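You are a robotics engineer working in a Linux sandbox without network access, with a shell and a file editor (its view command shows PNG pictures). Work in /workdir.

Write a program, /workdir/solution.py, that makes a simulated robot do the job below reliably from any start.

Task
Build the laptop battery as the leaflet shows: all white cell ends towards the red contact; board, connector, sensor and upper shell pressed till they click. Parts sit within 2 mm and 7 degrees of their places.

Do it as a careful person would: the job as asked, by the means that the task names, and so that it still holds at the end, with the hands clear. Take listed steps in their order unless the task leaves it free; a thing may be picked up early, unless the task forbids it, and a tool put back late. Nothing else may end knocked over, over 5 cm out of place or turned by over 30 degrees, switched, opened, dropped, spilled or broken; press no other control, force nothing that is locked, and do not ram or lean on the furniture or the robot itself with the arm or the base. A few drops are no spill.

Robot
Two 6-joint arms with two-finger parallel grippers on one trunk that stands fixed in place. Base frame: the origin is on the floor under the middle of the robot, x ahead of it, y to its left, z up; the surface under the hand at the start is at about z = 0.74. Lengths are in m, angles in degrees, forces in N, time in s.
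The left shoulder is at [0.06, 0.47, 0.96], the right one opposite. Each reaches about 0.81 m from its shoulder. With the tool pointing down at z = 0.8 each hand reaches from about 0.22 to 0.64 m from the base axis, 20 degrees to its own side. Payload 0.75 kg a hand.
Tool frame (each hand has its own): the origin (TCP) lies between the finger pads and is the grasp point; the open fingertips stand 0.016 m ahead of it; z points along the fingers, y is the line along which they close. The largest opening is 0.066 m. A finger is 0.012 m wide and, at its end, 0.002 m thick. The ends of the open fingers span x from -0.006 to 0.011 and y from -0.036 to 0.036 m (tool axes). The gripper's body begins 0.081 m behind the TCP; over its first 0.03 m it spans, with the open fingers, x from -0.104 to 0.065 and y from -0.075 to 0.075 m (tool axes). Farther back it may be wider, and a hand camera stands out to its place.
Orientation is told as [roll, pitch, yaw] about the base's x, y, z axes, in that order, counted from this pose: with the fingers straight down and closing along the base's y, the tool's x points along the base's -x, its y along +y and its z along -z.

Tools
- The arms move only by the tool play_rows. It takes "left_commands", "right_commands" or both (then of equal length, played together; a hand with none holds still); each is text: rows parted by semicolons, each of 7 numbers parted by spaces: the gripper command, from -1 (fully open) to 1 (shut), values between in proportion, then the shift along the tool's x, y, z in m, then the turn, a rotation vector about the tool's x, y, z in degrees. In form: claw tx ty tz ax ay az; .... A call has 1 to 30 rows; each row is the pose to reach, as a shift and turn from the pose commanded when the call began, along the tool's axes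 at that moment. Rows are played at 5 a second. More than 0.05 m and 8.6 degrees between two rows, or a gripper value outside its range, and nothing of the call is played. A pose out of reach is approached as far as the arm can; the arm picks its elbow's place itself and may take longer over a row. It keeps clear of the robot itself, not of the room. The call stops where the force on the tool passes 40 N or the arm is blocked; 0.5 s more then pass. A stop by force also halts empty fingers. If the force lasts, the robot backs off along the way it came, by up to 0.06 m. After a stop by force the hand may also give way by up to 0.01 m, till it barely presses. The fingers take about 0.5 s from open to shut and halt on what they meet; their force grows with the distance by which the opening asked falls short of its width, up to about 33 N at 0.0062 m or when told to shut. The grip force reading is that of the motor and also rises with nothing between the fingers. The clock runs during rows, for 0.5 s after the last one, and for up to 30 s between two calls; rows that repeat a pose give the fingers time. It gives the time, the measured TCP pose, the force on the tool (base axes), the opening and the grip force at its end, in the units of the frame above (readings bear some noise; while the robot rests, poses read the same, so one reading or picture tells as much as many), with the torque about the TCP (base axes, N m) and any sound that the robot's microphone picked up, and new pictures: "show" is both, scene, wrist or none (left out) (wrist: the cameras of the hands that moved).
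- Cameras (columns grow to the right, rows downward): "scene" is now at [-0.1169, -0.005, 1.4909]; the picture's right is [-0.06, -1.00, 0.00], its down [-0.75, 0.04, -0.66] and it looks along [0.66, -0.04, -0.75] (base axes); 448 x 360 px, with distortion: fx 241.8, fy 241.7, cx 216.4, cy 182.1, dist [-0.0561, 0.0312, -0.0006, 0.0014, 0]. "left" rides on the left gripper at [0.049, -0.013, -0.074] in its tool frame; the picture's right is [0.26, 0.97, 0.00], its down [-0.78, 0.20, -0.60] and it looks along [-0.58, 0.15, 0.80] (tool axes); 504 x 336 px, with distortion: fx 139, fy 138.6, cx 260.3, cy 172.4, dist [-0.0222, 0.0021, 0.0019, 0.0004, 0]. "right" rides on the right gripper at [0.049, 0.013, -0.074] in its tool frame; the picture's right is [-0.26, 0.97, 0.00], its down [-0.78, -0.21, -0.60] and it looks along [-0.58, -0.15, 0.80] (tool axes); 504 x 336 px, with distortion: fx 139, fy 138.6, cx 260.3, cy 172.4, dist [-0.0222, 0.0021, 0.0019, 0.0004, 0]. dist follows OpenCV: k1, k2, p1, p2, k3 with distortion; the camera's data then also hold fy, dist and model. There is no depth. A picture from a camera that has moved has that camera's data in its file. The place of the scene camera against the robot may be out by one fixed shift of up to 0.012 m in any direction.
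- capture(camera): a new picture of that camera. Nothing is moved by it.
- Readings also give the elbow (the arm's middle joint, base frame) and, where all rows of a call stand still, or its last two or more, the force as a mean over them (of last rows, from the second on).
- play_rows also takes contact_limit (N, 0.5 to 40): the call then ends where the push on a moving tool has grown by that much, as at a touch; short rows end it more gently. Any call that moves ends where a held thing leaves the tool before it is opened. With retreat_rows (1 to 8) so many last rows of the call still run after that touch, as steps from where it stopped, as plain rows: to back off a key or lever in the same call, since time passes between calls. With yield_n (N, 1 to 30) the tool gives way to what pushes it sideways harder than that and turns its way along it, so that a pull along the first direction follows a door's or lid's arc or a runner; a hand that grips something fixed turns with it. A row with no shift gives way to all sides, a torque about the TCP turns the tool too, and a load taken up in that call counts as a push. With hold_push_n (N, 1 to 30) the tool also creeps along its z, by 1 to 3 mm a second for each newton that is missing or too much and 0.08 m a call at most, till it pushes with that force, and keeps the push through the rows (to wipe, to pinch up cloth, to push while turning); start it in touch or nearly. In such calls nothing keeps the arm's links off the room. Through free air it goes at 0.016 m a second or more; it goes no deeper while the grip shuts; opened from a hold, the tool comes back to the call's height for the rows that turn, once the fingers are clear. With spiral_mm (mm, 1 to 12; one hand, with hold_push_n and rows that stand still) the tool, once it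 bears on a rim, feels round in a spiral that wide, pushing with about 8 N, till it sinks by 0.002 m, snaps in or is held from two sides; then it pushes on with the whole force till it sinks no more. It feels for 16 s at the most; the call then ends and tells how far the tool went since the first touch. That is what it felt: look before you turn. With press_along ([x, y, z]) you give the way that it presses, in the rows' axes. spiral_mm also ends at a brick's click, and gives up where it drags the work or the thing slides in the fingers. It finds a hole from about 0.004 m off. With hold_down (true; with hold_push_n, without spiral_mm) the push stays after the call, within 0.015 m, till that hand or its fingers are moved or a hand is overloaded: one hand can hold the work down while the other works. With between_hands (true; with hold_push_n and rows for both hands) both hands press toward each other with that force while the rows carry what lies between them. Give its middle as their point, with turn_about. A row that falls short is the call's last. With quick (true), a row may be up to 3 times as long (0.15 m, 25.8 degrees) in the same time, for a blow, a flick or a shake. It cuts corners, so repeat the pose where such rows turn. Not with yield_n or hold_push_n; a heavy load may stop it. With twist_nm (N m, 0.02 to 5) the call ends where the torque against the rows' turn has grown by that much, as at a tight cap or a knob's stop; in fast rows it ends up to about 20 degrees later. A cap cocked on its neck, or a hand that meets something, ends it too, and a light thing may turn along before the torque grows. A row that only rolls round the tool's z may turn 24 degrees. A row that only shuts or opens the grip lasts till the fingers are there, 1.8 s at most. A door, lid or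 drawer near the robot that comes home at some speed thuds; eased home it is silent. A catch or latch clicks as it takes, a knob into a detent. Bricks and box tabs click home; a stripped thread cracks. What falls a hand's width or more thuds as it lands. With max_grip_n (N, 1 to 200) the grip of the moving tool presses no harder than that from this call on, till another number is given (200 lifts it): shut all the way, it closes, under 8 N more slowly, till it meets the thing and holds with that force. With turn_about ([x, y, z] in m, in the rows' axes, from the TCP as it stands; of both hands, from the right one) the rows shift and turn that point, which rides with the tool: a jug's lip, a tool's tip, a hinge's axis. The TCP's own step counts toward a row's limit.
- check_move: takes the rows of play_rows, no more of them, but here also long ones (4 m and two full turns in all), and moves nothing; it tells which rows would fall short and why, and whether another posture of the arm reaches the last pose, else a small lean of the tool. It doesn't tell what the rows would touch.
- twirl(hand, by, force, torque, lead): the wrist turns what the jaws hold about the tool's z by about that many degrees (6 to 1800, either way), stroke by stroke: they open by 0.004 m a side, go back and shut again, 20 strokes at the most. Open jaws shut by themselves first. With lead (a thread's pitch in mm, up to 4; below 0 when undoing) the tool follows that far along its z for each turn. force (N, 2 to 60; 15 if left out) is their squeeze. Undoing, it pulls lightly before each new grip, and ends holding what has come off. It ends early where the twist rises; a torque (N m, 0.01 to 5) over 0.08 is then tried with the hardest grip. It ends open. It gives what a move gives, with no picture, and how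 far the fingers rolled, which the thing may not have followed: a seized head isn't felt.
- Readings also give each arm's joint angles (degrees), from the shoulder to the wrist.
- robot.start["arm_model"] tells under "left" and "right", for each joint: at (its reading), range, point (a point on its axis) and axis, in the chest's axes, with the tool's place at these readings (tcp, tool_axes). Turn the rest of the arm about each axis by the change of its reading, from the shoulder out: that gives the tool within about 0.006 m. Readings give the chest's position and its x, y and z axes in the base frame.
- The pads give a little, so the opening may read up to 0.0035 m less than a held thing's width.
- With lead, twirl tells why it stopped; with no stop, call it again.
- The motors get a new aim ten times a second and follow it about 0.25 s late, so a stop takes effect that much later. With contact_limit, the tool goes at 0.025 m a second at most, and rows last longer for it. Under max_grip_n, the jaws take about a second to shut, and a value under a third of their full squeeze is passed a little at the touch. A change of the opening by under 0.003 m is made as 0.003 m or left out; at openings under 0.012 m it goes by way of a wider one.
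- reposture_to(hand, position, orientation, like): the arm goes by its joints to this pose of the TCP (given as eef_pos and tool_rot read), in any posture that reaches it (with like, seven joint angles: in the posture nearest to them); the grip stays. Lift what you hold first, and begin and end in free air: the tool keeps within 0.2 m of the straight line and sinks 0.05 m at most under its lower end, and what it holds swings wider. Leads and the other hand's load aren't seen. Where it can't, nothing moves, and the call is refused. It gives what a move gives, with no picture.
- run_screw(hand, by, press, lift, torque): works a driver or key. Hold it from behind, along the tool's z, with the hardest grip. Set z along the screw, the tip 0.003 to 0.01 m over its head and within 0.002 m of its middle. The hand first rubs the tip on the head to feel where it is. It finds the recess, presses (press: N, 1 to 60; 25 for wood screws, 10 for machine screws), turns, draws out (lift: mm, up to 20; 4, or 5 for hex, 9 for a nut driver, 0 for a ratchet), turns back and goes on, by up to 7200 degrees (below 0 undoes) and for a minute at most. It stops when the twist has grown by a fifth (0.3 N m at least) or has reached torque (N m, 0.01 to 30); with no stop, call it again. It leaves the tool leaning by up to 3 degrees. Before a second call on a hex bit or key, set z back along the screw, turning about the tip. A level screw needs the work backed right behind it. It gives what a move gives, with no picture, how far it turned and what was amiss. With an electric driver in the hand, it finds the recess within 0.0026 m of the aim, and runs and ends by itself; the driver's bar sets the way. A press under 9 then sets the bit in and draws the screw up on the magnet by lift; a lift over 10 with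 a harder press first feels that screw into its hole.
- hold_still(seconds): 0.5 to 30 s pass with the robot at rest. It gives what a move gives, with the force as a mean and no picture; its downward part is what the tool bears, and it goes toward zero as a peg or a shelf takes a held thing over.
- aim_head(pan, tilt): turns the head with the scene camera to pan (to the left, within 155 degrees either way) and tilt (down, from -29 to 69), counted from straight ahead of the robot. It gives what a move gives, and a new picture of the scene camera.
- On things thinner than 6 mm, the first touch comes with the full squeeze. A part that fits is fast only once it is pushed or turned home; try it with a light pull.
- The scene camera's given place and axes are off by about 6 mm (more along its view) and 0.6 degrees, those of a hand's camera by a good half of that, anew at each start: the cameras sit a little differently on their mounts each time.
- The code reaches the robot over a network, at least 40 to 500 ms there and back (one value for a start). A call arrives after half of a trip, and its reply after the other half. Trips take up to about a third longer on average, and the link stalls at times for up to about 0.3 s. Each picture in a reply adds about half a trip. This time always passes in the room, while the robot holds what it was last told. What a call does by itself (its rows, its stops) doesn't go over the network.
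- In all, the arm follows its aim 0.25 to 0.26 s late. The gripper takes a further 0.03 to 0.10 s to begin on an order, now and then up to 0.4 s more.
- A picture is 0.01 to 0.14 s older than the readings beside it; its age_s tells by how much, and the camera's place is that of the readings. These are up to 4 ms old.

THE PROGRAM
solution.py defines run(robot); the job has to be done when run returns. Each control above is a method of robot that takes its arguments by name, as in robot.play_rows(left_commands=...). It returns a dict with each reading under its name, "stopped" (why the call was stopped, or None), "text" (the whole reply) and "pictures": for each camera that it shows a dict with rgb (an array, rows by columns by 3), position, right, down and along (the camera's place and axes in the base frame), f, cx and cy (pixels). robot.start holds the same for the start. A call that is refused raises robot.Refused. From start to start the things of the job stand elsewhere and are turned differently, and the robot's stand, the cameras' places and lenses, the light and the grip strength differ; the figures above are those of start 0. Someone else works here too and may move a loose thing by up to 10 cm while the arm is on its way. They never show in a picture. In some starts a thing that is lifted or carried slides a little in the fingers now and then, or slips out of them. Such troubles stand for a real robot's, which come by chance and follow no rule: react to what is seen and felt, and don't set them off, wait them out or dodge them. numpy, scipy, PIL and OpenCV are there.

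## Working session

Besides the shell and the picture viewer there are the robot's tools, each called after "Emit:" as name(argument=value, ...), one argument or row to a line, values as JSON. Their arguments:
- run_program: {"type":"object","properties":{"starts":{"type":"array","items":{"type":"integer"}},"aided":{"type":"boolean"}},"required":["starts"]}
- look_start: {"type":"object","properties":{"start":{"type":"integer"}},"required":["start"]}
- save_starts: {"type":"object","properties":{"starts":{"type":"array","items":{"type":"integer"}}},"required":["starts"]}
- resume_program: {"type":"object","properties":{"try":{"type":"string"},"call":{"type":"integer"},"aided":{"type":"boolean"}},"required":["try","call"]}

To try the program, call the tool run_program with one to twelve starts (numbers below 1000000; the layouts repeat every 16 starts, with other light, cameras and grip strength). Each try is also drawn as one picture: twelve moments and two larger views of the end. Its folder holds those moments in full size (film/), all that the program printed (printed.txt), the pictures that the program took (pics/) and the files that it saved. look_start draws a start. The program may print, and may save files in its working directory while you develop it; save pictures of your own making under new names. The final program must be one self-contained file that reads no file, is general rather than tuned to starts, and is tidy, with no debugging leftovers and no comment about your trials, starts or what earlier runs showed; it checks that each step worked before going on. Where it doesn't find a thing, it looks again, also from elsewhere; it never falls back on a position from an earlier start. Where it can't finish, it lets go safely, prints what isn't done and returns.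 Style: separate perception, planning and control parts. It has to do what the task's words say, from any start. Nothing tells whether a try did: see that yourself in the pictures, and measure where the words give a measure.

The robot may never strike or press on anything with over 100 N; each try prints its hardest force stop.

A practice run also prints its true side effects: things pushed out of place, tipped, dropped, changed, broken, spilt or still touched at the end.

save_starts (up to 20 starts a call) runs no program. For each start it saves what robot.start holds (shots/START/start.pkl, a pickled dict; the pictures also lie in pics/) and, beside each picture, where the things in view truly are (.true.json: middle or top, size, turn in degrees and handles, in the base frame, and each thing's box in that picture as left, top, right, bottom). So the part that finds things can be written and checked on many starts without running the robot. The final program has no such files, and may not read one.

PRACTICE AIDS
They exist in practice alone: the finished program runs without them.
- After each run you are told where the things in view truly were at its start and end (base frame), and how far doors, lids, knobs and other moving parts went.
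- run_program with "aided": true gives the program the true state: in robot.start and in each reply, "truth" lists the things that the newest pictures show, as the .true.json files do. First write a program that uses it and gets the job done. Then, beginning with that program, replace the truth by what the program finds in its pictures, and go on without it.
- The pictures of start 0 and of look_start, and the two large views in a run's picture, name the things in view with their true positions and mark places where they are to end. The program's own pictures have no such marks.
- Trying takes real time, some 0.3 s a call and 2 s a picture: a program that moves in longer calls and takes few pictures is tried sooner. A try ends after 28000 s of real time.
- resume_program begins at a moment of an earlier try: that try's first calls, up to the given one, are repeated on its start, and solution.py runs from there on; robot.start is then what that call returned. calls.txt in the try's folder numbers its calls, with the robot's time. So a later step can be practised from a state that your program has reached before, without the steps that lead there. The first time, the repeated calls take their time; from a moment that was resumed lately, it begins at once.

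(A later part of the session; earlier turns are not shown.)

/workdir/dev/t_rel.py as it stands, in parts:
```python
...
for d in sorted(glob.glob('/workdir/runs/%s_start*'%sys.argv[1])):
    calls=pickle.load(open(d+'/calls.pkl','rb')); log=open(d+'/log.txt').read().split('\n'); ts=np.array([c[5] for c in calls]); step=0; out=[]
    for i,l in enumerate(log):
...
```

```bash
cd /workdir && cat src/g_arm.py src/h_handle.py
```

```text
# ======================================================================================
# Control of one arm
# ======================================================================================

class Trouble(Exception):
    """A step did not go as planned."""


class Ear:
    """A catch snaps as it takes and pops as it lets go. Counts those that hold."""

    def __init__(self):
        self.caught, self.clicked, self.popped_at = 0, False, np.zeros(3)

    def hear(self, text, spot):
        for sound in re.findall("snap|click|pop", " ".join(re.findall("heard.*", text))):
            self.clicked = sound != "pop"
            self.caught += 1 if self.clicked else -1
            self.popped_at = self.popped_at if self.clicked else spot


class Arm:
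    """Moves one arm so that its tool truly gets where it is wanted, and takes its pictures."""

    def __init__(self, robot, side, ear):
        self.robot, self.ear, self.side, self.sign = robot, ear, side, 1 if side == "left" else -1
        shoulder = np.add(robot.start["chest position"], robot.start["arm_model"][side]["point"][1])
        self.chain = Chain(1000 * shoulder)
        self.calibration, self.lag = Calibration(self.chain), Lag()
        self.way, self.opening, self.command = np.zeros(6), OPEN, None
        self.gain, self.mishaps = 1.0, []
        self.read(robot.start)
        self.mount = inv(self.told) @ View(robot.start["pictures"][side]).told

    def read(self, reply):
        turned = Rotation.from_euler("xyz", reply[self.side + "_tool_rot"], degrees=True).as_matrix()
        self.told = pose(turned, 1000 * np.array(reply[self.side + "_eef_pos"])) @ DOWN
        self.q = self.chain.inverse(self.told)
        self.gap = 1000 * reply[self.side + "_finger_gap"]
        self.force = np.linalg.norm(reply[self.side + "_wrist_force"])
        self.calibration.move_to(self.q)
        self.ear.hear(reply["text"], self.told[:3, 3])
        self.reply = reply

    @property
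    def tool(self):
        return self.calibration.tool(self.q)

    def solids(self):
        return fingers(self.tool, self.gap) + [(BODY, self.tool)]

    def anchor(self):
        """Rows count from the commanded pose, which is known only after a move to a given pose."""
        for _ in range(4):
            command = self.chain.forward(self.chain.limited(self.q + self.lag.expected(self.q, np.zeros(6))))
            angles = Rotation.from_matrix((command @ DOWN)[:3, :3]).as_euler("xyz", degrees=True)
            try:
                self.read(self.robot.reposture_to(hand=self.side, position=command[:3, 3] / 1000, orientation=angles,
                                                  like=self.reply[self.side + "_joint angles"]))
                self.command, self.way = command, np.zeros(6)
                return
            except self.robot.Refused:
                note("ANCHOR REFUSED")  #dev
                self.play([shift((10, 0, 12) @ self.told[:3, :3])])
        raise Trouble("the %s arm cannot get free" % self.side)

    def play(self, steps, **extra):
        rows = ";".join("%.4f %.6f %.6f %.6f %.4f %.4f %.4f" % (1 - 2 * self.opening / OPEN, *v[:3] / 1000, *v[3:])
                        for v in map(to_vector, steps))
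        try:
            self.read(self.robot.play_rows(**{self.side + "_commands": rows}, **extra))
        except self.robot.Refused as refusal:
            raise Trouble("a move of the %s arm was refused: %s" % (self.side, refusal))

    def commands(self, postures):
        """Commanded poses, near enough to each other, that make up for sag and friction."""
        poses, last = [self.command], self.q
        for q in postures:
            self.way = np.where(abs(q - last) > 0.04, np.sign(q - last), self.way)
            goal = self.chain.limited(q + self.lag.expected(q, self.way))
            poses += between(poses[-1], self.chain.forward(goal), 48, 8.4)
            last = q
        return poses[1:]

    def run(self, postures, rest=1, free=True, show=False):
        """Pass through joint postures. In free air, the rest of the lag is learnt."""
        if self.command is None:
            self.anchor()
        start, poses = self.q, self.commands(postures)
        poses += [poses[-1] if poses else self.command] * (rest + show)
        while poses:
            now, poses = poses[:20], poses[20:]
            self.play(inv(self.command) @ now, **{"show": "wrist"} if show and not poses else {})
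            self.command = now[-1]
            trace_call(self, free)  #dev
            if self.reply["stopped"] or "out of reach" in self.reply["text"]:
                self.command, free = None, False
                if self.reply["stopped"] or poses or distance(self.told, now[-1])[0] > 25:
                    self.mishaps.append(self.tool)
                    raise Trouble("the %s arm was stopped" % self.side)
        if free and len(postures):
            self.lag.learn(self.q, self.way, self.chain.inverse(self.command) - self.q, abs(self.q - start).max())
        return self.view() if show else None

    def view(self):
        picture = self.reply["pictures"].get(self.side) or self.robot.capture(camera=self.side)["pictures"][self.side]
        view = View(picture, self.gain)
        view.arm, view.q, view.gap = self, self.q, self.gap
        trace_view(view)  #dev
        return self.place(view)

    def place(self, view):
        """Give one of this arm's pictures its pose, by what is now known of the arm."""
        self.calibration.move_to(view.q)
        view.tool = self.calibration.tool(view.q)
        view.pose = view.tool @ self.mount
        return view

    def move(self, goal, step=30.0, **how):
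        return self.run(self.calibration.posture(np.array(between(self.tool, goal, step))), **how)

    def bear(self, goal, force, rows=2, **how):
        """Aim for a pose and, as far as something is in the way, push on it with a force."""
        q = self.calibration.posture(goal)
        start = self.q if self.command is None else self.chain.inverse(self.command) - self.lag.expected(self.q, self.way)
        end = q + self.chain.give(q, force)
        return self.run(start + np.linspace(0, 1, rows + 1)[1:, None] * (end - start), free=False, **how)

    def relax(self):
        """Stay in place and push on nothing."""
        self.way = np.zeros(6)
        self.run([self.q], free=False)

    def miss(self, goal, point=TIP):
        """From where a point of the tool is to where it would be at the goal."""
        return (goal @ point)[:3, 3] - (self.tool @ point)[:3, 3]

    def settle(self, goal, tolerance=0.8, point=TIP, tries=4, free=True):
        """The joints stick and slip, so a pose is approached again until it is met."""
        for _ in range(tries):
            if np.linalg.norm(self.miss(goal, point) / tolerance) < 1:
                return
            self.move(goal, free=free)

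    def grip(self, opening, rest=3, show=False):
        self.opening = opening
        return self.run([], rest, show=show)
# ======================================================================================
# Control: looking round, and handling parts
# ======================================================================================

class Rig:
    """Both arms and the bench, with the moves through free air and the looks at the table."""

    def __init__(self, robot):
        self.robot, self.bench, self.ear = robot, Bench(), Ear()
        self.arms = [Arm(robot, side, self.ear) for side in ("left", "right")]
        self.planner = Planner(self.bench, self.arms)

    def travel(self, arm, goal, **how):
        return arm.run(self.planner.route(arm, goal), **how)

    @staticmethod
    def parked(arm):
        return pointing([300, 380 * arm.sign, 1000], -30 * arm.sign)

    def park(self, arm):
        if distance(arm.tool, self.parked(arm))[0] > 40:
            self.travel(arm, self.parked(arm))

    def make_way(self, arm):
        self.park(self.planner.other(arm))

    def scene(self):
        return View(self.robot.capture(camera="scene")["pictures"]["scene"])

    def get_ready(self):
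        """Find the lower shell, learn how the hands and their cameras truly sit, and find the parts."""
        bench = self.bench
        for arm in self.arms:
            self.park(arm)
        scene = self.scene()
        score, bench.shell = find_shell(scene)
        for pan in 0, 25, -25:
            if score < 0.6:
                scene = View(self.robot.aim_head(pan=pan, tilt=52)["pictures"]["scene"])
                score, bench.shell = find_shell(scene)
        if score < 0.6:
            raise Trouble("the lower shell is not to be seen")
        scene.rgb *= table_gain(scene, bench.shell)
        views = []
        for arm in self.arms:
            wide = self.look_over(arm)
            arm.gain = np.median([table_gain(view, bench.shell) for view in wide], 0)
            for view in wide:
                view.rgb *= arm.gain
            views += wide + self.calibrate(arm)
            self.park(arm)
        bench.take_stock([view.arm.place(view) for view in views] + [scene], KINDS, True)

    def look_over(self, arm):
        spots = (320, 400), (480, 400), (470, 170), (320, 90)
        return [self.travel(arm, pointing([x, y * arm.sign, 950]), show=True) for x, y in spots]

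    def calibrate(self, arm):
        views = []
        for seed in range(3):
            fresh = []
            for goal, opening in zip(self.planner.sights(arm, seed), (OPEN, OPEN, 36, OPEN, 36)):
                arm.opening = opening
                fresh.append(self.travel(arm, goal, show=True))
            calibrate_camera(arm, fresh[:4])
            views += fresh
            missed = [view for k, view in enumerate(fresh) if not self.bench.register(view, k < 3)]
            if sum(not self.bench.register(view) for view in missed) <= 1:
                note("calibrated", arm.side, arm.calibration.x[:15])  #dev
                return views
        raise Trouble("the %s hand's camera does not make out the lower shell" % arm.side)

    def search(self, kind, everywhere):
        """Look closely where a part was last seen and, if need be, over the whole table."""
        bench, views, spots = self.bench, [], self.bench.last_seen.get(kind, [])[:1]
        for arm in self.arms:
            goals = [goal for spot in spots for goal in self.planner.closer_sights(arm, spot)]
            if goals or everywhere or not spots:
                self.make_way(arm)
                arm.opening = OPEN
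                views += [self.travel(arm, goal, show=True) for goal in goals]
                views += self.look_over(arm) if everywhere or not spots else []
                self.park(arm)
        scene = self.scene()
        scene.rgb *= table_gain(scene, bench.shell)
        bench.take_stock(views + [scene], [kind], False)

    def inspect(self):
        """Look the lower shell over from close by, and tell whether no part has gone from it."""
        arm, views = self.arms[0 if self.bench.shell[1, 3] > 0 else 1], []
        self.make_way(arm)
        arm.opening = OPEN
        for goal in self.planner.sights(arm, 0)[1:4]:
            views.append(self.travel(arm, goal, show=True))
            self.bench.register(views[-1])
        return self.bench.count_seated(views)


class Handler:
    """Picks parts up, passes them on and sets them down. A step ends early, with nothing amiss,
    where a closer look shows that it has to be planned anew."""

    ROUGH, NEAR = np.array([6, 6, 4, 5, 5, 7.0]), np.array([2, 2, 2, 1.5, 1.5, 2])
    SLIPPED = np.array([1.5, 0.3, 1.0, 2, 3.5, 1.2])

    def __init__(self, rig):
        self.rig, self.bench, self.planner = rig, rig.bench, rig.planner

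    def watch(self, part, view, spread=SLIPPED):
        """See that a part is still in the hand, and how."""
        if part.dropped:
            raise Trouble("the %s has slipped out" % part.kind.name)
        self.bench.locate_held(part, view, spread)

    def sight(self, part, views, spread):
        if not self.bench.locate(part, views, spread):
            self.bench.lose(part)
            raise Trouble("the %s is not where it was seen" % part.kind.name)

    def close_on(self, part, grasp):
        """The last of the way to a part, and the grip."""
        arm, goal = grasp.arm, part.lying @ grasp.tool
        part.tries, part.shaky = part.tries + 1, True
        arm.settle(drawn_back(goal, 11), 1.0)
        arm.move(goal, 5, free=False)
        arm.settle(goal, 1.2, tries=2, free=False)
        miss = arm.miss(goal)
        note("at the grasp", arm.side, miss)  #dev
        if np.linalg.norm(miss) > 4.5:
            raise Trouble("the fingers do not get to the %s" % part.kind.name)
        if miss[2] < -0.8 and not part.holder:
            arm.relax()
        arm.grip(0, 5)
        note("gap %.1f of %.1f" % (arm.gap, grasp.width))  #dev
        if not max(0.45 * grasp.width, grasp.width - 4) < arm.gap < grasp.width + 0.5:
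            raise Trouble("the fingers have not got the %s" % part.kind.name)
        part.grasped(arm, grasp.width)

    def look_for_pins(self, part, arm):
        """Look at the connector from the side till it is plain which edge has the pins."""
        for goal in self.planner.side_sights(arm, part):
            if part.undecided:
                arm.opening = OPEN
                self.sight(part, [self.rig.travel(arm, goal, show=True)], self.ROUGH)

    def come_to(self, part, grasp):
        """Bring the open fingers up to a part, and tell whether the grasp still fits it."""
        arm, planned = grasp.arm, part.lying
        if part.kind is CONNECTOR and part.undecided:
            self.look_for_pins(part, arm)
            if distance(planned, part.lying)[1] > 25:
                return False
        arm.opening = max(spread_for(grasp.width), 30)
        views = [self.rig.travel(arm, drawn_back(part.lying @ grasp.tool, 45), show=True)]
        self.sight(part, views, self.ROUGH)
        tips = apply(part.lying @ grasp.tool, finger_cloud(arm.opening))
        for other in self.bench.parts:
            if other is not part and other.place is None and clearance(tips, [(other.kind.solid, other.lying)]) < 8:
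                self.bench.locate(other, views, self.ROUGH / 2)
        if distance(planned, part.lying)[1] > 25 or np.isinf(
                self.planner.stand_cost(arm, part.lying @ grasp.tool[None], spread_for(grasp.width), part, 0.3)[0]):
            return False
        arm.opening, planned = spread_for(grasp.width), part.lying
        views.append(arm.move(drawn_back(planned @ grasp.tool, 15), 15, show=True))
        self.sight(part, views, self.NEAR)
        return distance(planned, part.lying)[1] < 25

    def pick(self, part, grasp):
        if part.tries > 4:
            self.bench.lose(part)
            raise Trouble("the %s cannot be picked up" % part.kind.name)
        part.tries += 1
        self.planner.tried.append(part.lying @ grasp.tool)
        self.rig.make_way(grasp.arm)
        if self.come_to(part, grasp):
            self.close_on(part, grasp)
        self.planner.tried.pop()
        if part.holder:
            self.watch(part, grasp.arm.move(shift(0, 0, 24) @ grasp.arm.tool, 8, show=True))

    def hand_over(self, part, giving, taking):
        giver, taker, planned = giving.arm, taking.arm, part.in_hand
        self.rig.park(taker)
        self.watch(part, self.rig.travel(giver, self.planner.meeting(giving, taking) @ giving.tool, show=True))
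        if np.greater(distance(planned, part.in_hand), (3, 8)).any():
            return
        part.lying, taker.opening = part.pose, max(spread_for(taking.width), 30)
        self.rig.travel(taker, drawn_back(part.lying @ taking.tool, 70))
        views = []
        for way, spread in (38, [4, 4, 4, 2, 2, 2]), (13, [2, 2, 2, 1.5, 1.5, 1.5]):
            views.append(taker.move(drawn_back(part.lying @ taking.tool, way), 15, show=True))
            self.bench.locate_offered(part, views, spread)
            if distance(planned, part.in_hand)[1] > 45:
                return taker.move(drawn_back(taker.tool, 60))
            taker.opening = spread_for(taking.width)
        part.regrasps += 1
        self.close_on(part, taking)
        giver.grip(spread_for(giving.width))
        giver.move(drawn_back(giver.tool, 55), 12)
        self.rig.park(giver)
        self.watch(part, taker.grip(0, 0, show=True))

    def let_go(self, part):
        """Ease off without lifting, open the fingers, draw them off and see where the part stays."""
        arm = part.holder
        if part.kind is CELL:
            arm.relax()
        else:
            arm.bear(arm.tool, -1.5 * Z, 1)
        part.released()
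        arm.grip(loosened(part.kind, part.width))
        arm.move(drawn_back(arm.tool, 12), 4, free=False)
        arm.opening = max(arm.opening, 30)
        return arm.move(drawn_back(arm.tool, 16), 8, show=True)

    def set_down(self, part, taking=None):
        arm = part.holder
        spot = self.planner.stopover(part, Grasp(arm, inv(part.in_hand), part.width), taking)[1]
        if spot is None:
            raise Trouble("there is no room for the %s" % part.kind.name)
        self.rig.make_way(arm)
        self.watch(part, self.rig.travel(arm, shift(0, 0, 22) @ spot @ inv(part.in_hand), show=True))
        spot = min((spot @ twin for twin in part.kind.twins), key=lambda T: distance(T, part.pose)[1])
        arm.move(shift(0, 0, 4) @ spot @ inv(part.in_hand), 8)
        arm.bear(spot @ inv(part.in_hand), -2.5 * Z, 4)
        part.regrasps += 1
        self.sight(part, [self.let_go(part)], self.NEAR)

    def touch(self, arm, tool):
        """Bring shut fingertips down on something, and give the pose in which they bear on it."""
        arm.settle(shift(0, 0, 7) @ tool, 1.0)
        for depth in 1.5, 4, 7:
            arm.move(shift(0, 0, -depth) @ tool, 3, free=False)
            if arm.miss(shift(0, 0, -depth) @ tool)[2] < -1.2:
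                break
        return arm.tool

    def lift_off(self, arm):
        arm.relax()
        arm.move(shift(0, 0, 14) @ arm.tool, 5, free=False)
        arm.opening = 36
        return arm.move(drawn_back(arm.tool, 20), 10, show=True)

    def pull_nearer(self, part):
        """Hook the fingertips behind a part that is too far away to be gripped, and draw it nearer."""
        plan = self.planner.pull(part)
        if not plan:
            self.bench.lose(part)
            raise Trouble("the %s is out of reach" % part.kind.name)
        arm, tool, way, moved = plan
        note("pull", arm.side, tool[:3, 3], tool[:3, 2], way)  #dev
        self.rig.make_way(arm)
        planned, arm.opening = part.lying, 36
        self.sight(part, [self.rig.travel(arm, drawn_back(shift(0, 0, 12) @ tool, 35), show=True)], self.ROUGH)
        if np.greater(distance(planned, part.lying), (8, 10)).any():
            return
        tool, arm.opening = part.lying @ inv(planned) @ tool, 0
        arm.move(shift(0, 0, 12) @ tool, 12)
        arm.settle(shift(0, 0, 9) @ tool, 1.5)
        arm.move(shift(0, 0, -3) @ tool, 3, free=False)
        arm.bear(shift(way - 4 * Z) @ tool, unit(way) - 0.5 * Z, 18)
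        note("pulled", arm.miss(shift(way) @ tool))  #dev
        part.lying = moved
        arm.move(shift(-4 * unit(way)) @ arm.tool, 2, free=False)
        self.sight(part, [self.lift_off(arm)], 1.5 * self.ROUGH)
```

Emit:
run_program(
  starts=[96,98,99,102,105,106,107,109],
  aided=true,
)

```text
start 96: the program ran to its end; ended at 1571 s after 677 calls; force stops 0; side effects: none; picture: runs/020_start96/film.png
truly, at the start (base frame, m): minus contact middle [0.356, -0.234, 0.755], turned -92.0 degrees; bridge contact middle [0.354, -0.282, 0.755], turned -92.0 degrees; bridge contact middle [0.422, -0.237, 0.755], turned -92.0 degrees; plus contact middle [0.42, -0.285, 0.755], turned -92.0 degrees; battery cell middle [0.295, 0.164, 0.749], turned -115.0 degrees; battery cell middle [0.345, -0.05, 0.749], turned 151.0 degrees; battery cell middle [0.45, 0.186, 0.755], turned 93.0 degrees; battery cell middle [0.659, 0.077, 0.749], turned -94.0 degrees; battery cell middle [0.324, 0.027, 0.749], turned 70.0 degrees; battery cell middle [0.614, 0.176, 0.752], turned -45.0 degrees; control board middle [0.363, -0.311, 0.749], turned -174.0 degrees; connector middle [0.298, -0.125, 0.743], turned -122.0 degrees; upper battery shell middle [0.581, -0.06, 0.747], turned -84.0 degrees; contact rest middle [0.447, -0.262, 0.745], turned -92.0 degrees; wide red plug middle [0.45, -0.36, 0.744], turned -90.0 degrees; slim red plug middle [0.45, -0.41, 0.744], turned -90.0 degrees
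truly, at the end (base frame, m): upper battery shell middle [0.448, -0.04, 0.756], turned -90.0 degrees; red lead middle [0.352, -0.385, 0.742]; yellow lead middle [0.352, -0.505, 0.742]; white tray middle [0.418, 0.35, 0.757], turned -90.0 degrees; slim red plug middle [0.45, -0.41, 0.744], turned -90.0 degrees; wide red plug middle [0.45, -0.36, 0.744], turned -90.0 degrees; wide yellow plug middle [0.45, -0.48, 0.744], turned -90.0 degrees; contact rest middle [0.447, -0.263, 0.745], turned -91.0 degrees; slim yellow plug middle [0.45, -0.53, 0.744], turned -90.0 degrees; white phone middle [0.603, -0.442, 0.816], turned -90.0 degrees; blue lead middle [0.352, -0.625, 0.742]; wide blue plug middle [0.45, -0.6, 0.744], turned -90.0 degrees; cell rest middle [0.472, 0.168, 0.745], turned -89.0 degrees; screen spray middle [0.598, 0.425, 0.796], turned -90.0 degrees; dust brush middle [0.598, 0.35, 0.782], turned -90.0 degrees; pink phone middle [0.603, -0.524, 0.816], turned -90.0 degrees
The battery is built.

start 98: the program ran to its end; ended at 1085 s after 570 calls; force stops 0; side effects: none; picture: runs/020_start98/film.png
truly, at the start (base frame, m): minus contact middle [0.328, -0.295, 0.755], turned -89.0 degrees; bridge contact middle [0.329, -0.343, 0.755], turned -89.0 degrees; bridge contact middle [0.394, -0.294, 0.755], turned -89.0 degrees; plus contact middle [0.395, -0.342, 0.755], turned -89.0 degrees; battery cell middle [0.394, 0.054, 0.749], turned 179.0 degrees; battery cell middle [0.282, 0.135, 0.749], turned -77.0 degrees; battery cell middle [0.361, -0.065, 0.749], turned -135.0 degrees; battery cell middle [0.628, -0.053, 0.749], turned -88.0 degrees; battery cell middle [0.34, -0.167, 0.749], turned 152.0 degrees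; battery cell middle [0.666, 0.144, 0.749], turned 115.0 degrees; control board middle [0.528, -0.418, 0.743], turned 120.0 degrees; connector middle [0.631, -0.214, 0.743], turned -105.0 degrees; heat sensor middle [0.304, -0.048, 0.743], turned 49.0 degrees; upper battery shell middle [0.533, -0.071, 0.747], turned -86.0 degrees; contact rest middle [0.421, -0.317, 0.745], turned -89.0 degrees; red lead middle [0.352, -0.435, 0.742]
truly, at the end (base frame, m): minus contact middle [0.443, 0.015, 0.751], turned 90.0 degrees; bridge contact middle [0.444, -0.125, 0.751], turned -91.0 degrees; bridge contact middle [0.443, -0.055, 0.751], turned 90.0 degrees; plus contact middle [0.444, -0.195, 0.751], turned -90.0 degrees; battery cell middle [0.455, -0.16, 0.751], turned -90.0 degrees; battery cell middle [0.432, -0.02, 0.751], turned -90.0 degrees; battery cell middle [0.455, -0.019, 0.751], turned -90.0 degrees; battery cell middle [0.433, -0.089, 0.751], turned -90.0 degrees; battery cell middle [0.455, -0.089, 0.751], turned -90.0 degrees; battery cell middle [0.432, -0.16, 0.751], turned -90.0 degrees; connector middle [0.47, -0.145, 0.754], turned 90.0 degrees; heat sensor middle [0.47, -0.181, 0.751], turned 90.0 degrees; upper battery shell middle [0.448, -0.09, 0.756], turned -90.0 degrees; red lead middle [0.352, -0.435, 0.742]; contact rest middle [0.421, -0.319, 0.745], turned -88.0 degrees; white tray middle [0.418, 0.3, 0.757], turned -90.0 degrees
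The battery is built.

start 99: the program ran to its end; ended at 919 s after 376 calls; force stops 1, the hardest at 41 N; side effects: none; picture: runs/020_start99/film.png
truly, at the start (base frame, m): minus contact middle [0.373, -0.139, 0.755], turned -83.0 degrees; bridge contact middle [0.379, -0.186, 0.755], turned -83.0 degrees; bridge contact middle [0.439, -0.131, 0.755], turned -83.0 degrees; plus contact middle [0.444, -0.179, 0.755], turned -83.0 degrees; battery cell middle [0.288, 0.158, 0.749], turned 178.0 degrees; battery cell middle [0.287, 0.2, 0.749], turned -171.0 degrees; battery cell middle [0.364, 0.16, 0.749], turned -99.0 degrees; battery cell middle [0.301, 0.098, 0.749], turned -38.0 degrees; battery cell middle [0.353, -0.004, 0.749], turned 69.0 degrees; battery cell middle [0.591, 0.201, 0.749], turned 49.0 degrees; control board middle [0.638, -0.129, 0.743], turned -87.0 degrees; connector middle [0.291, -0.022, 0.743], turned -45.0 degrees; heat sensor middle [0.312, -0.214, 0.743], turned -175.0 degrees; upper battery shell middle [0.578, 0.054, 0.747], turned -93.0 degrees; red lead middle [0.352, -0.285, 0.742]; wide red plug middle [0.451, -0.26, 0.744], turned -90.0 degrees
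truly, at the end (base frame, m): minus contact middle [0.443, 0.165, 0.751], turned 90.0 degrees; bridge contact middle [0.443, 0.025, 0.751], turned 90.0 degrees; bridge contact middle [0.443, 0.095, 0.751], turned -90.0 degrees; plus contact middle [0.443, -0.045, 0.751], turned 89.0 degrees; battery cell middle [0.288, 0.158, 0.749], turned 178.0 degrees; battery cell middle [0.287, 0.2, 0.749], turned -171.0 degrees; battery cell middle [0.364, 0.16, 0.749], turned -99.0 degrees; battery cell middle [0.301, 0.098, 0.749], turned -38.0 degrees; battery cell middle [0.353, -0.004, 0.749], turned 69.0 degrees; battery cell middle [0.591, 0.201, 0.749], turned 49.0 degrees; control board middle [0.574, -0.134, 0.743], turned -86.0 degrees; connector middle [0.291, -0.022, 0.743], turned -45.0 degrees; heat sensor middle [0.312, -0.214, 0.743], turned -175.0 degrees; upper battery shell middle [0.532, 0.053, 0.747], turned -91.0 degrees; yellow lead middle [0.352, -0.405, 0.742]; red lead middle [0.352, -0.285, 0.742]
Stopped: the control board could not be fitted.
Not done: control board, connector, heat sensor, battery cell, battery cell, battery cell, battery cell, battery cell, battery cell, upper battery shell.

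start 102: the program ran to its end; ended at 1180 s after 560 calls; force stops 0; side effects: none; picture: runs/020_start102/film.png
truly, at the start (base frame, m): minus contact middle [0.352, -0.071, 0.755], turned -92.0 degrees; bridge contact middle [0.35, -0.119, 0.755], turned -92.0 degrees; bridge contact middle [0.417, -0.073, 0.755], turned -92.0 degrees; plus contact middle [0.416, -0.121, 0.755], turned -92.0 degrees; battery cell middle [0.312, 0.343, 0.749], turned 102.0 degrees; battery cell middle [0.483, 0.254, 0.749], turned -6.0 degrees; battery cell middle [0.433, 0.329, 0.755], turned 92.0 degrees; battery cell middle [0.623, 0.329, 0.749], turned -92.0 degrees; battery cell middle [0.304, 0.116, 0.749], turned -51.0 degrees; battery cell middle [0.379, 0.125, 0.749], turned 114.0 degrees; control board middle [0.334, 0.032, 0.743], turned -33.0 degrees; connector middle [0.571, 0.247, 0.743], turned -17.0 degrees; heat sensor middle [0.502, -0.187, 0.743], turned 65.0 degrees; upper battery shell middle [0.549, 0.103, 0.747], turned -88.0 degrees; contact rest middle [0.443, -0.098, 0.745], turned -92.0 degrees; red lead middle [0.352, -0.235, 0.742]
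truly, at the end (base frame, m): connector middle [0.47, 0.055, 0.754], turned 91.0 degrees; upper battery shell middle [0.448, 0.11, 0.756], turned -90.0 degrees; yellow lead middle [0.352, -0.355, 0.742]; blue lead middle [0.352, -0.475, 0.742]; cell rest middle [0.453, 0.33, 0.745], turned -88.0 degrees; slim yellow plug middle [0.45, -0.38, 0.744], turned -90.0 degrees; wide yellow plug middle [0.45, -0.33, 0.744], turned -90.0 degrees; wide blue plug middle [0.45, -0.45, 0.744], turned -90.0 degrees; red lead middle [0.352, -0.235, 0.742]; white tray middle [0.418, 0.5, 0.757], turned -90.0 degrees; slim blue plug middle [0.45, -0.5, 0.744], turned -90.0 degrees; slim red plug middle [0.45, -0.26, 0.744], turned -90.0 degrees; wide red plug middle [0.45, -0.21, 0.744], turned -90.0 degrees; pink phone middle [0.603, -0.374, 0.816], turned -90.0 degrees; black phone middle [0.603, -0.456, 0.816], turned -90.0 degrees; white phone middle [0.603, -0.292, 0.816], turned -90.0 degrees
The battery is built.

start 105: the program ran to its end; ended at 642 s after 230 calls; force stops 0; side effects: none; picture: runs/020_start105/film.png
truly, at the start (base frame, m): minus contact middle [0.406, -0.231, 0.755], turned -90.0 degrees; bridge contact middle [0.406, -0.279, 0.755], turned -90.0 degrees; plus contact middle [0.472, -0.279, 0.755], turned -90.0 degrees; battery cell middle [0.372, 0.184, 0.755], turned -90.0 degrees; battery cell middle [0.399, -0.036, 0.749], turned -122.0 degrees; battery cell middle [0.418, -0.136, 0.749], turned -64.0 degrees; battery cell middle [0.662, 0.082, 0.749], turned 6.0 degrees; battery cell middle [0.654, 0.164, 0.749], turned 131.0 degrees; battery cell middle [0.408, 0.063, 0.749], turned 162.0 degrees; control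 board middle [0.658, -0.239, 0.743], turned 60.0 degrees; connector middle [0.338, 0.057, 0.743], turned 146.0 degrees; heat sensor middle [0.398, -0.384, 0.743], turned 179.0 degrees; upper battery shell middle [0.661, -0.062, 0.747], turned -80.0 degrees; red lead middle [0.402, -0.385, 0.742]; yellow lead middle [0.402, -0.505, 0.742]; wide red plug middle [0.5, -0.36, 0.744], turned -90.0 degrees
truly, at the end (base frame, m): minus contact middle [0.493, 0.053, 0.753], turned 100.0 degrees; bridge contact middle [0.406, -0.279, 0.755], turned -90.0 degrees; plus contact middle [0.472, -0.279, 0.755], turned -90.0 degrees; battery cell middle [0.372, 0.184, 0.755], turned -90.0 degrees; battery cell middle [0.399, -0.036, 0.749], turned -122.0 degrees; battery cell middle [0.418, -0.136, 0.749], turned -64.0 degrees; battery cell middle [0.662, 0.082, 0.749], turned 6.0 degrees; battery cell middle [0.654, 0.164, 0.749], turned 131.0 degrees; battery cell middle [0.408, 0.063, 0.749], turned 162.0 degrees; control board middle [0.658, -0.239, 0.743], turned 60.0 degrees; connector middle [0.338, 0.057, 0.743], turned 146.0 degrees; heat sensor middle [0.398, -0.384, 0.743], turned 179.0 degrees; upper battery shell middle [0.661, -0.062, 0.747], turned -80.0 degrees; red lead middle [0.402, -0.385, 0.742]; yellow lead middle [0.402, -0.505, 0.742]; white tray middle [0.468, 0.35, 0.757], turned -90.0 degrees
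Stopped: the bridge contact could not be fitted.
Not done: bridge contact, plus contact, control board, connector, heat sensor, battery cell, battery cell, battery cell, battery cell, battery cell, battery cell, upper battery shell.

start 106: the program ran to its end; ended at 1525 s after 639 calls; force stops 1, the hardest at 40 N; side effects: none; picture: runs/020_start106/film.png
truly, at the start (base frame, m): minus contact middle [0.412, -0.136, 0.755], turned -92.0 degrees; bridge contact middle [0.41, -0.184, 0.755], turned -92.0 degrees; bridge contact middle [0.478, -0.138, 0.755], turned -92.0 degrees; plus contact middle [0.476, -0.186, 0.755], turned -92.0 degrees; battery cell middle [0.376, 0.098, 0.749], turned 21.0 degrees; battery cell middle [0.438, 0.27, 0.755], turned 90.0 degrees; battery cell middle [0.436, -0.035, 0.749], turned 94.0 degrees; battery cell middle [0.388, 0.153, 0.749], turned -167.0 degrees; battery cell middle [0.326, 0.247, 0.749], turned 51.0 degrees; battery cell middle [0.411, 0.194, 0.749], turned 174.0 degrees; control board middle [0.339, -0.1, 0.743], turned -86.0 degrees; connector middle [0.351, -0.009, 0.743], turned -1.0 degrees; heat sensor middle [0.361, 0.041, 0.743], turned -45.0 degrees; upper battery shell middle [0.63, 0.05, 0.747], turned -88.0 degrees; lower battery shell middle [0.498, 0.06, 0.746], turned -90.0 degrees; cell rest middle [0.498, 0.27, 0.745], turned -90.0 degrees
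truly, at the end (base frame, m): connector middle [0.519, 0.006, 0.754], turned 91.0 degrees; upper battery shell middle [0.498, 0.061, 0.756], turned -90.0 degrees; yellow lead middle [0.402, -0.405, 0.742]; red lead middle [0.402, -0.285, 0.742]; blue lead middle [0.402, -0.525, 0.742]; white tray middle [0.468, 0.45, 0.757], turned -90.0 degrees; wide yellow plug middle [0.501, -0.38, 0.744], turned -90.0 degrees; slim yellow plug middle [0.5, -0.43, 0.744], turned -90.0 degrees; slim red plug middle [0.5, -0.31, 0.744], turned -90.0 degrees; cell rest middle [0.498, 0.27, 0.745], turned -90.0 degrees; wide blue plug middle [0.501, -0.5, 0.744], turned -90.0 degrees; wide red plug middle [0.501, -0.26, 0.744], turned -90.0 degrees; slim blue plug middle [0.5, -0.55, 0.744], turned -90.0 degrees; contact rest middle [0.503, -0.161, 0.745], turned -92.0 degrees; pink phone middle [0.653, -0.424, 0.816], turned -90.0 degrees; white phone middle [0.653, -0.342, 0.816], turned -90.0 degrees
The battery is built.

start 107: the program ran to its end; ended at 1227 s after 609 calls; force stops 2, the hardest at 40 N; side effects: none; picture: runs/020_start107/film.png
truly, at the start (base frame, m): minus contact middle [0.405, -0.115, 0.755], turned -98.0 degrees; bridge contact middle [0.399, -0.162, 0.755], turned -98.0 degrees; bridge contact middle [0.471, -0.124, 0.755], turned -98.0 degrees; plus contact middle [0.464, -0.171, 0.755], turned -98.0 degrees; battery cell middle [0.355, 0.105, 0.749], turned 2.0 degrees; battery cell middle [0.644, 0.218, 0.752], turned 153.0 degrees; battery cell middle [0.437, 0.101, 0.749], turned -84.0 degrees; battery cell middle [0.331, 0.295, 0.749], turned 178.0 degrees; battery cell middle [0.4, -0.01, 0.749], turned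 124.0 degrees; battery cell middle [0.71, 0.329, 0.749], turned 96.0 degrees; control board middle [0.645, -0.131, 0.747], turned -139.0 degrees; connector middle [0.423, 0.174, 0.743], turned 65.0 degrees; heat sensor middle [0.355, -0.279, 0.743], turned -1.0 degrees; upper battery shell middle [0.592, 0.062, 0.747], turned -92.0 degrees; lower battery shell middle [0.498, 0.06, 0.746], turned -90.0 degrees; contact rest middle [0.493, -0.151, 0.745], turned -98.0 degrees
truly, at the end (base frame, m): bridge contact middle [0.493, 0.096, 0.751], turned 90.0 degrees; bridge contact middle [0.493, 0.026, 0.751], turned 90.0 degrees; plus contact middle [0.492, -0.046, 0.756], turned 92.0 degrees; battery cell middle [0.355, 0.105, 0.749], turned 2.0 degrees; battery cell middle [0.437, 0.101, 0.749], turned -84.0 degrees; battery cell middle [0.331, 0.295, 0.749], turned 178.0 degrees; battery cell middle [0.4, -0.01, 0.749], turned 124.0 degrees; battery cell middle [0.71, 0.329, 0.749], turned 96.0 degrees; control board middle [0.519, 0.111, 0.751], turned 90.0 degrees; connector middle [0.519, 0.006, 0.755], turned 89.0 degrees; heat sensor middle [0.519, -0.031, 0.753], turned 90.0 degrees; upper battery shell middle [0.592, 0.062, 0.747], turned -92.0 degrees; lower battery shell middle [0.498, 0.06, 0.746], turned -90.0 degrees; contact rest middle [0.493, -0.152, 0.745], turned -98.0 degrees; wide red plug middle [0.5, -0.26, 0.744], turned -90.0 degrees; yellow lead middle [0.402, -0.405, 0.742]
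out of time

start 109: the program ran to its end; ended at 1147 s after 590 calls; force stops 0; side effects: none; picture: runs/020_start109/film.png
truly, at the start (base frame, m): minus contact middle [0.392, -0.208, 0.755], turned -102.0 degrees; bridge contact middle [0.382, -0.255, 0.755], turned -102.0 degrees; bridge contact middle [0.456, -0.221, 0.755], turned -102.0 degrees; plus contact middle [0.447, -0.268, 0.755], turned -102.0 degrees; battery cell middle [0.308, 0.223, 0.749], turned -148.0 degrees; battery cell middle [0.409, 0.126, 0.755], turned -28.0 degrees; battery cell middle [0.31, -0.064, 0.749], turned 128.0 degrees; battery cell middle [0.374, -0.003, 0.749], turned 101.0 degrees; battery cell middle [0.585, 0.098, 0.749], turned 179.0 degrees; battery cell middle [0.305, 0.039, 0.749], turned 136.0 degrees; control board middle [0.535, -0.208, 0.749], turned 127.0 degrees; connector middle [0.611, -0.255, 0.748], turned 47.0 degrees; heat sensor middle [0.384, -0.074, 0.743], turned -68.0 degrees; upper battery shell middle [0.563, -0.04, 0.747], turned -90.0 degrees; wide red plug middle [0.45, -0.36, 0.744], turned -90.0 degrees; white phone middle [0.603, -0.442, 0.816], turned -90.0 degrees
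truly, at the end (base frame, m): minus contact middle [0.443, 0.065, 0.751], turned -90.0 degrees; bridge contact middle [0.443, -0.075, 0.751], turned 89.0 degrees; bridge contact middle [0.443, -0.005, 0.751], turned 90.0 degrees; plus contact middle [0.443, -0.146, 0.751], turned -90.0 degrees; battery cell middle [0.431, -0.04, 0.751], turned -90.0 degrees; battery cell middle [0.431, 0.03, 0.751], turned -90.0 degrees; battery cell middle [0.454, -0.04, 0.751], turned -90.0 degrees; battery cell middle [0.454, -0.11, 0.751], turned -90.0 degrees; battery cell middle [0.431, -0.11, 0.751], turned -90.0 degrees; battery cell middle [0.454, 0.03, 0.751], turned -90.0 degrees; control board middle [0.469, 0.011, 0.751], turned 90.0 degrees; connector middle [0.469, -0.096, 0.754], turned 90.0 degrees; heat sensor middle [0.469, -0.131, 0.751], turned 89.0 degrees; upper battery shell middle [0.448, -0.04, 0.756], turned -90.0 degrees; red lead middle [0.352, -0.385, 0.742]; white tray middle [0.418, 0.35, 0.757], turned -90.0 degrees
The battery is built.
```

```bash
cd /workdir; grep -H -E "pop|MEND|inspect|STOPPED|TROUBLE|ANCHOR" runs/020_start*/log.txt | cut -c1-200 | sed 's#runs/020_##; s#/log.txt##' | head -100
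```

```text
start102:[36 131] TROUBLE the minus contact is not where it was seen
start102:[82 242] TROUBLE the fingers do not get to the bridge contact
start102:[532 1122] inspect control board 0.73
start102:[532 1122] inspect connector 0.64
start102:[532 1122] inspect heat sensor 0.74
start102:[532 1122] inspect battery cell 0.93
start102:[532 1122] inspect battery cell 0.93
start102:[532 1122] inspect battery cell 0.95
start102:[532 1122] inspect battery cell 0.90
start102:[532 1122] inspect battery cell 0.93
start102:[532 1122] inspect battery cell 0.94
start105:[129 326] TROUBLE the bridge contact is not where it was seen
start105:[165 446] TROUBLE the bridge contact is not where it was seen
start105:[195 533] TROUBLE the fingers do not get to the bridge contact
start105:[208 567] TROUBLE the bridge contact is not where it was seen
start106:[406 969] STOPPED stopped in row 2 (right hand): the force on the tool passed its limit at 40 N (the readings are from after the stop); the commanded pose is now the measured
start106:[406 969] TROUBLE the right arm was stopped
start106:[584 1393] inspect control board 0.54
start106:[584 1393] inspect connector 0.79
start106:[584 1393] inspect heat sensor 0.70
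start106:[584 1393] inspect battery cell 0.95
start106:[584 1393] inspect battery cell 0.95
start106:[584 1393] inspect battery cell 0.96
start106:[584 1393] inspect battery cell 0.96
start106:[584 1393] inspect battery cell 0.96
start106:[584 1393] inspect battery cell 0.97
start107:[354 740] STOPPED stopped in row 2 (right hand): the force on the tool passed its limit at 40 N (the readings are from after the stop); the commanded pose is now the measured
start107:[354 740] TROUBLE the right arm was stopped
start107:[398 817] STOPPED stopped in row 2 (right hand): the force on the tool passed its limit at 40 N (the readings are from after the stop); the commanded pose is now the measured
start107:[398 817] TROUBLE the right arm was stopped
start107:[485 951] TROUBLE the heat sensor is not where it was seen
start107:[501 1002] TROUBLE the heat sensor is not where it was seen
start109:[473 922] STOPPED stopped in row 3 (left hand): the held thing left the tool; the commanded pose is now the measured one
start109:[473 922] TROUBLE the left arm was stopped
start109:[531 1061] inspect control board 0.32
start109:[531 1061] inspect connector 0.63
start109:[531 1061] inspect heat sensor 0.87
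start109:[531 1061] inspect battery cell 0.93
start109:[531 1061] inspect battery cell 0.83
start109:[531 1061] inspect battery cell 0.85
start109:[531 1061] inspect battery cell 0.87
start109:[531 1061] inspect battery cell 0.93
start109:[531 1061] inspect battery cell 0.89
start96:[91 264] TROUBLE the bridge contact is not where it was seen
start96:[381 918] TROUBLE the battery cell is not where it was seen
start96:[550 1328] inspect control board 0.34
start96:[550 1328] inspect connector 0.51
start96:[550 1328] inspect heat sensor 0.72
start96:[550 1328] inspect battery cell 0.92
start96:[550 1328] inspect battery cell 0.91
start96:[550 1328] inspect battery cell 0.74
start96:[550 1328] inspect battery cell 0.62
start96:[550 1328] inspect battery cell 0.88
start96:[550 1328] inspect battery cell 0.83
start96:[562 1357] TROUBLE the fingers do not get to the upper battery shell
start98:[538 1032] inspect control board 0.52
start98:[538 1032] inspect connector 0.61
start98:[538 1032] inspect heat sensor 0.78
start98:[538 1032] inspect battery cell 0.95
start98:[538 1032] inspect battery cell 0.91
start98:[538 1032] inspect battery cell 0.85
start98:[538 1032] inspect battery cell 0.93
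start98:[538 1032] inspect battery cell 0.91
start98:[538 1032] inspect battery cell 0.95
start99:[34 129] TROUBLE the minus contact is not where it was seen
start99:[225 534] TROUBLE the control board is not where it was seen
start99:[246 594] TROUBLE the fingers have not got the control board
start99:[254 607] TROUBLE the fingers do not get to the control board
start99:[257 612] TROUBLE the control board cannot be picked up
start99:[285 691] TROUBLE the fingers do not get to the control board
start99:[289 700] TROUBLE the control board cannot be picked up
start99:[321 784] TROUBLE the fingers do not get to the control board
start99:[333 804] TROUBLE the fingers have not got the control board
start99:[335 807] TROUBLE the control board cannot be picked up
start99:[359 883] STOPPED stopped in row 6 (right hand): the force on the tool passed its limit at 41 N (the readings are from after the stop); the commanded pose is now the measured 
start99:[359 883] TROUBLE the right arm was stopped
start99:[371 906] TROUBLE the fingers do not get to the control board
start99:[374 911] TROUBLE the control board cannot be picked up
```

```bash
cd /workdir && cat dev/sl.py dev/fl.py; cat dev/trace.py
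```

```text
import sys,re,glob
# sl.py RUNPREFIX steps... : terse one-line-per-attempt view of steps
pat=sys.argv[1]; want=set(map(int,sys.argv[2].split(','))); W=int(sys.argv[3]) if len(sys.argv)>3 else 2500
for f in sorted(glob.glob('/workdir/runs/%s*/log.txt'%pat)):
    k=-1; out=[]
    for l in open(f):
        m=re.search(r'=== STEP (\d+)',l)
        if m: k=int(m.group(1))
        if k not in want: continue
        n,t,s=re.match(r'\[(\d+) (\d+)\] (.*)',l.rstrip()).groups()
        if s.startswith(' '):
            if 'REPAIRED' in s: out.append('REP')
            continue
        v=re.findall(r'-?\d+\.\d',s); w=s.split()[0]
        if w=='===': out.append('\n STEP%d@%s'%(k,t))
        elif w=='plan': out.append('\n  [%s] plan %s %s'%(n,re.search(r' (\d+\.\d|inf) ',s).group(1),''.join(('L' if a=='left' else 'R')+('~' if b=='True' else '') for a,b in re.findall(r'\((left|right),(\w+)\)',s))))
        elif w=='hover': out.append('|')
        elif w=='dip': out.append('d(%s b%s a%s)'%(v[0],v[2],v[3]))
        elif w=='slide': out.append('s(%s b%s)'%(v[0],v[2]))
        elif w=='heel': out.append('h(%s)'%v[1])
        elif w=='level': out.append('LV(%s %s)'%(v[0],v[1]))
        elif w=='down': out.append('DN(%s %s)'%(v[0],v[1]))
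        elif w=='press': out.append('p%s'%s.split()[1])
        elif w=='SOUND': out.append('*%s*'%re.sub(r".*heard: |'\]",'',s))
        elif w=='gap': out.append('g%s/%s'%(v[0],v[1]))
        elif w=='at': out.append('@%s'%(v[2]))
        elif w=='TROUBLE': out.append('T:'+s[8:][:11]+'..'+s[-12:])
        elif w=='review': out.append('REV(%s)%s'%(' '.join(v),s.split(']')[-1]))
        elif w=='found': out.append('found'+s[s.find('('):][:34])
        else: out.append(s[:60])
    print('#####',f.split('/')[-2],' '.join(out)[:W])
import sys,re,glob
# fl.py RUN from to : log lines of calls from..to without shell fits
f=glob.glob('/workdir/runs/%s*/log.txt'%sys.argv[1])[0]; a=list(map(int,sys.argv[2:]))
for l in open(f):
    m=re.match(r'\[(\d+) ',l)
    if m and any(i<=int(m.group(1))<=j for i,j in zip(a[::2],a[1::2])) and 'shell left' not in l and 'shell right' not in l: print(l.rstrip()[:150])
import pickle, time, os
np.set_printoptions(suppress=True,linewidth=220,precision=2)
TR=dict(calls=[],fits=[],t0=time.time(),ims=[],n=0,verbose=True)
def trace_call(arm,free):
    TR['calls'].append((arm.side,arm.chain.inverse(arm.command),arm.q.copy(),arm.way.copy(),free,arm.reply['t'],np.r_[arm.reply[arm.side+'_wrist_force'],arm.reply[arm.side+'_wrist_torque']],arm.gap,arm.opening))
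    TR['t']=arm.reply['t']
    txt=[l for l in arm.reply['text'].split('\n') if any(k in l for k in('sound','click','thud','crack','heard'))]
    if txt: note('SOUND',txt)
    if arm.reply['stopped']: note('STOPPED',str(arm.reply['stopped'])[:160].replace('\n',' '))
    if 'out of reach' in arm.reply['text']: note('SHORT',[l[:170] for l in arm.reply['text'].split('\n') if 'out of reach' in l])
    if truth_of(arm.reply): TR['truth']=truth_of(arm.reply)
def fmt(a):
    if hasattr(a,'_fields'): return ' '.join('%s %.1f'%x for x in zip(a._fields,a))
    if isinstance(a,np.ndarray): return '['+' '.join('%.1f'%x for x in a.ravel())+']'
    if isinstance(a,list) and a and isinstance(a[0],tuple): return ' '.join('('+','.join(str(x) if not isinstance(x,(float,np.floating)) else '%g'%round(float(x),2) for x in t)+')' for t in a)
    return str(a)
def note(*a):
    with open('log.txt','a') as f: print('[%d %.0f]'%(TR['robot']._n,TR.get('t',0)),*map(fmt,a),file=f)
def trace_start(job):
    TR['robot']=job.rig.robot; TR['job']=job
    if 'dev_start' in globals(): dev_start(job)
def state_of(job):
    B=job.bench
    return dict(n=TR['robot']._n,shell=B.shell,play=B.play,clutter=B.clutter.__dict__,
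        parts=[dict(p.__dict__,kind=KINDS.index(p.kind),holder=None,place=None if p.place is None else [q is p.place for q in p.kind.places].index(True)) for p in B.parts],
        arms=[dict(cal=(a.calibration.x,a.calibration.P,a.calibration.q),lag=(a.lag.x,a.lag.P),mount=a.mount,gain=a.gain,way=a.way,opening=a.opening,command=a.command) for a in job.rig.arms])
def trace_step(job,kind,place):
    k=[p is place for _,p in job.steps].index(True); note('=== STEP',k,kind.name,'cpu %.0f'%time.process_time())
    os.makedirs('st',exist_ok=True); pickle.dump(state_of(job),open('st/%d.pkl'%k,'wb'))
def picture_of(view,bodies,others=(),label='',size=330,focus=None):
    o=Outline(view,bodies,others,400)
    px=o.locate(o.edges(bodies))[0] if len(o.edge) else np.array([[0,0],[view.width,view.height]])
    lo,hi=px.min(0)-10,px.max(0)+10
    if focus is not None: lo,hi=focus[:2],focus[2:]
    c,h=(np.add(lo,hi))/2,max(np.subtract(hi,lo).max()/2,35); z=size/(2*h)
    M=np.array([[-z,0,size/2+z*c[0]],[0,-z,size/2+z*c[1]]])
    im=cv2.warpAffine(view.rgb.clip(0,255).astype(np.uint8)[:,:,::-1],M,(size,size),flags=cv2.INTER_CUBIC)
    im=((im/255.)**.7*255).astype(np.uint8)
    for u,v in px@M[:,:2].T+M[:,2]:
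        if 0<=u<size-1 and 0<=v<size-1: im[int(v+.5),int(u+.5)]=(255,0,255)
    cv2.putText(im,label,(3,13),0,.42,(0,255,255),1)
    return im
def keep_image(im):
    os.makedirs('fit',exist_ok=True); cv2.imwrite('fit/%03d.jpg'%TR['n'],im,[cv2.IMWRITE_JPEG_QUALITY,92]); TR['n']+=1
def trace_fit(tag,fit,*more):
    if not TR['verbose']: return
    view,place,others=fit.sights[-1]
    note(' fit',TR['n'],tag,'agr %.2f len %d'%(fit.agreement,fit.length),fit.x[:6],*more)
    keep_image(picture_of(view,place(fit.x),others,'%d %s %.2f'%(TR['n'],tag,fit.agreement)))
def trace_end():
    pickle.dump(TR['calls'],open('calls.pkl','wb')); note('real %.0f cpu %.0f'%(time.time()-TR['t0'],time.process_time()))
def truth_of(o):
    t=o.get('truth',[]); return t['things'] if isinstance(t,dict) else t
def truth_pose(t):
    T=shift(np.array(t['centre'])*1000); n=t['name']
    if 'contact' in n: return T@turn(Z,t['yaw'])
    if n in('control board','connector','heat sensor'): return T@turn(Z,t['yaw']+270)@turn(Y,t['tilt'])
    return T@turn(Z,t['yaw']+90)@turn(X,0)
LIMIT,STEP_LIMIT=3200,600
class Enough(BaseException): pass
def trace_view(view): view.n=TR['robot']._n; view.truth=truth_of(view.arm.reply); view.side=view.arm.side; view.gain=view.arm.gain
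def trace_move(job):
    if TR.get('t',0)>LIMIT or TR.get('t',0)-TR['t_step']>STEP_LIMIT: note('OUT OF TIME'); trace_end(); raise Enough
_step=trace_step
def trace_step(job,kind,place): TR['t_step']=TR.get('t',0); _step(job,kind,place)
_run=run
def run(robot):
    try: _run(robot)
    except Enough: print('out of time')
TR['cases']=[]
def true_frame(B):
    y=min((-90,-40,10,60,110,160),key=lambda y:abs(y-B.shell[1,3])); x=min((448,498),key=lambda x:abs(x-B.shell[0,3]))
    return B.shell@shift(-x,-y,-740)
def trace_case(B,part,views,spread,bodies,tag,T,seen):
    start=bodies(np.zeros(len(spread)),UPRIGHT)[0][1]; v=views[-1]; F=true_frame(B); true=None
    ts=[t for t in v.truth if t['name']==part.kind.name]
    if ts:
        t=min(ts,key=lambda t:np.linalg.norm(apply(F,np.array(t['centre'])*1000)-start[:3,3])); c=apply(F,np.array(t['centre'])*1000)
        true=dict(t,at=c); d=T[:3,3]-c
        note('   truth',tag,'err',d,'tool',d@v.tool[:3,:3],'start off %.1f'%np.linalg.norm(start[:3,3]-c),'tilt',t['tilt'],'' if seen else 'UNSEEN')
    TR['cases'].append(dict(fit=TR['n']-1,tag=tag,kind=KINDS.index(part.kind),start=start,T=T,seen=seen,spread=np.array(spread),true=true,F=F,shell=B.shell,twins=part.twins,
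        in_hand=part.in_hand,holder_gap=part.holder.gap if part.holder else None,others=[(KINDS.index(p.kind),p.pose) for p in B.parts if p is not part],
        views=[dict(n=w.n,side=w.side,pose=w.pose,tool=w.tool,gap=w.gap,gain=w.gain,q=w.q) for w in views]))
_end=trace_end
def trace_end(): pickle.dump(TR['cases'],open('cases.pkl','wb')); _end()
```

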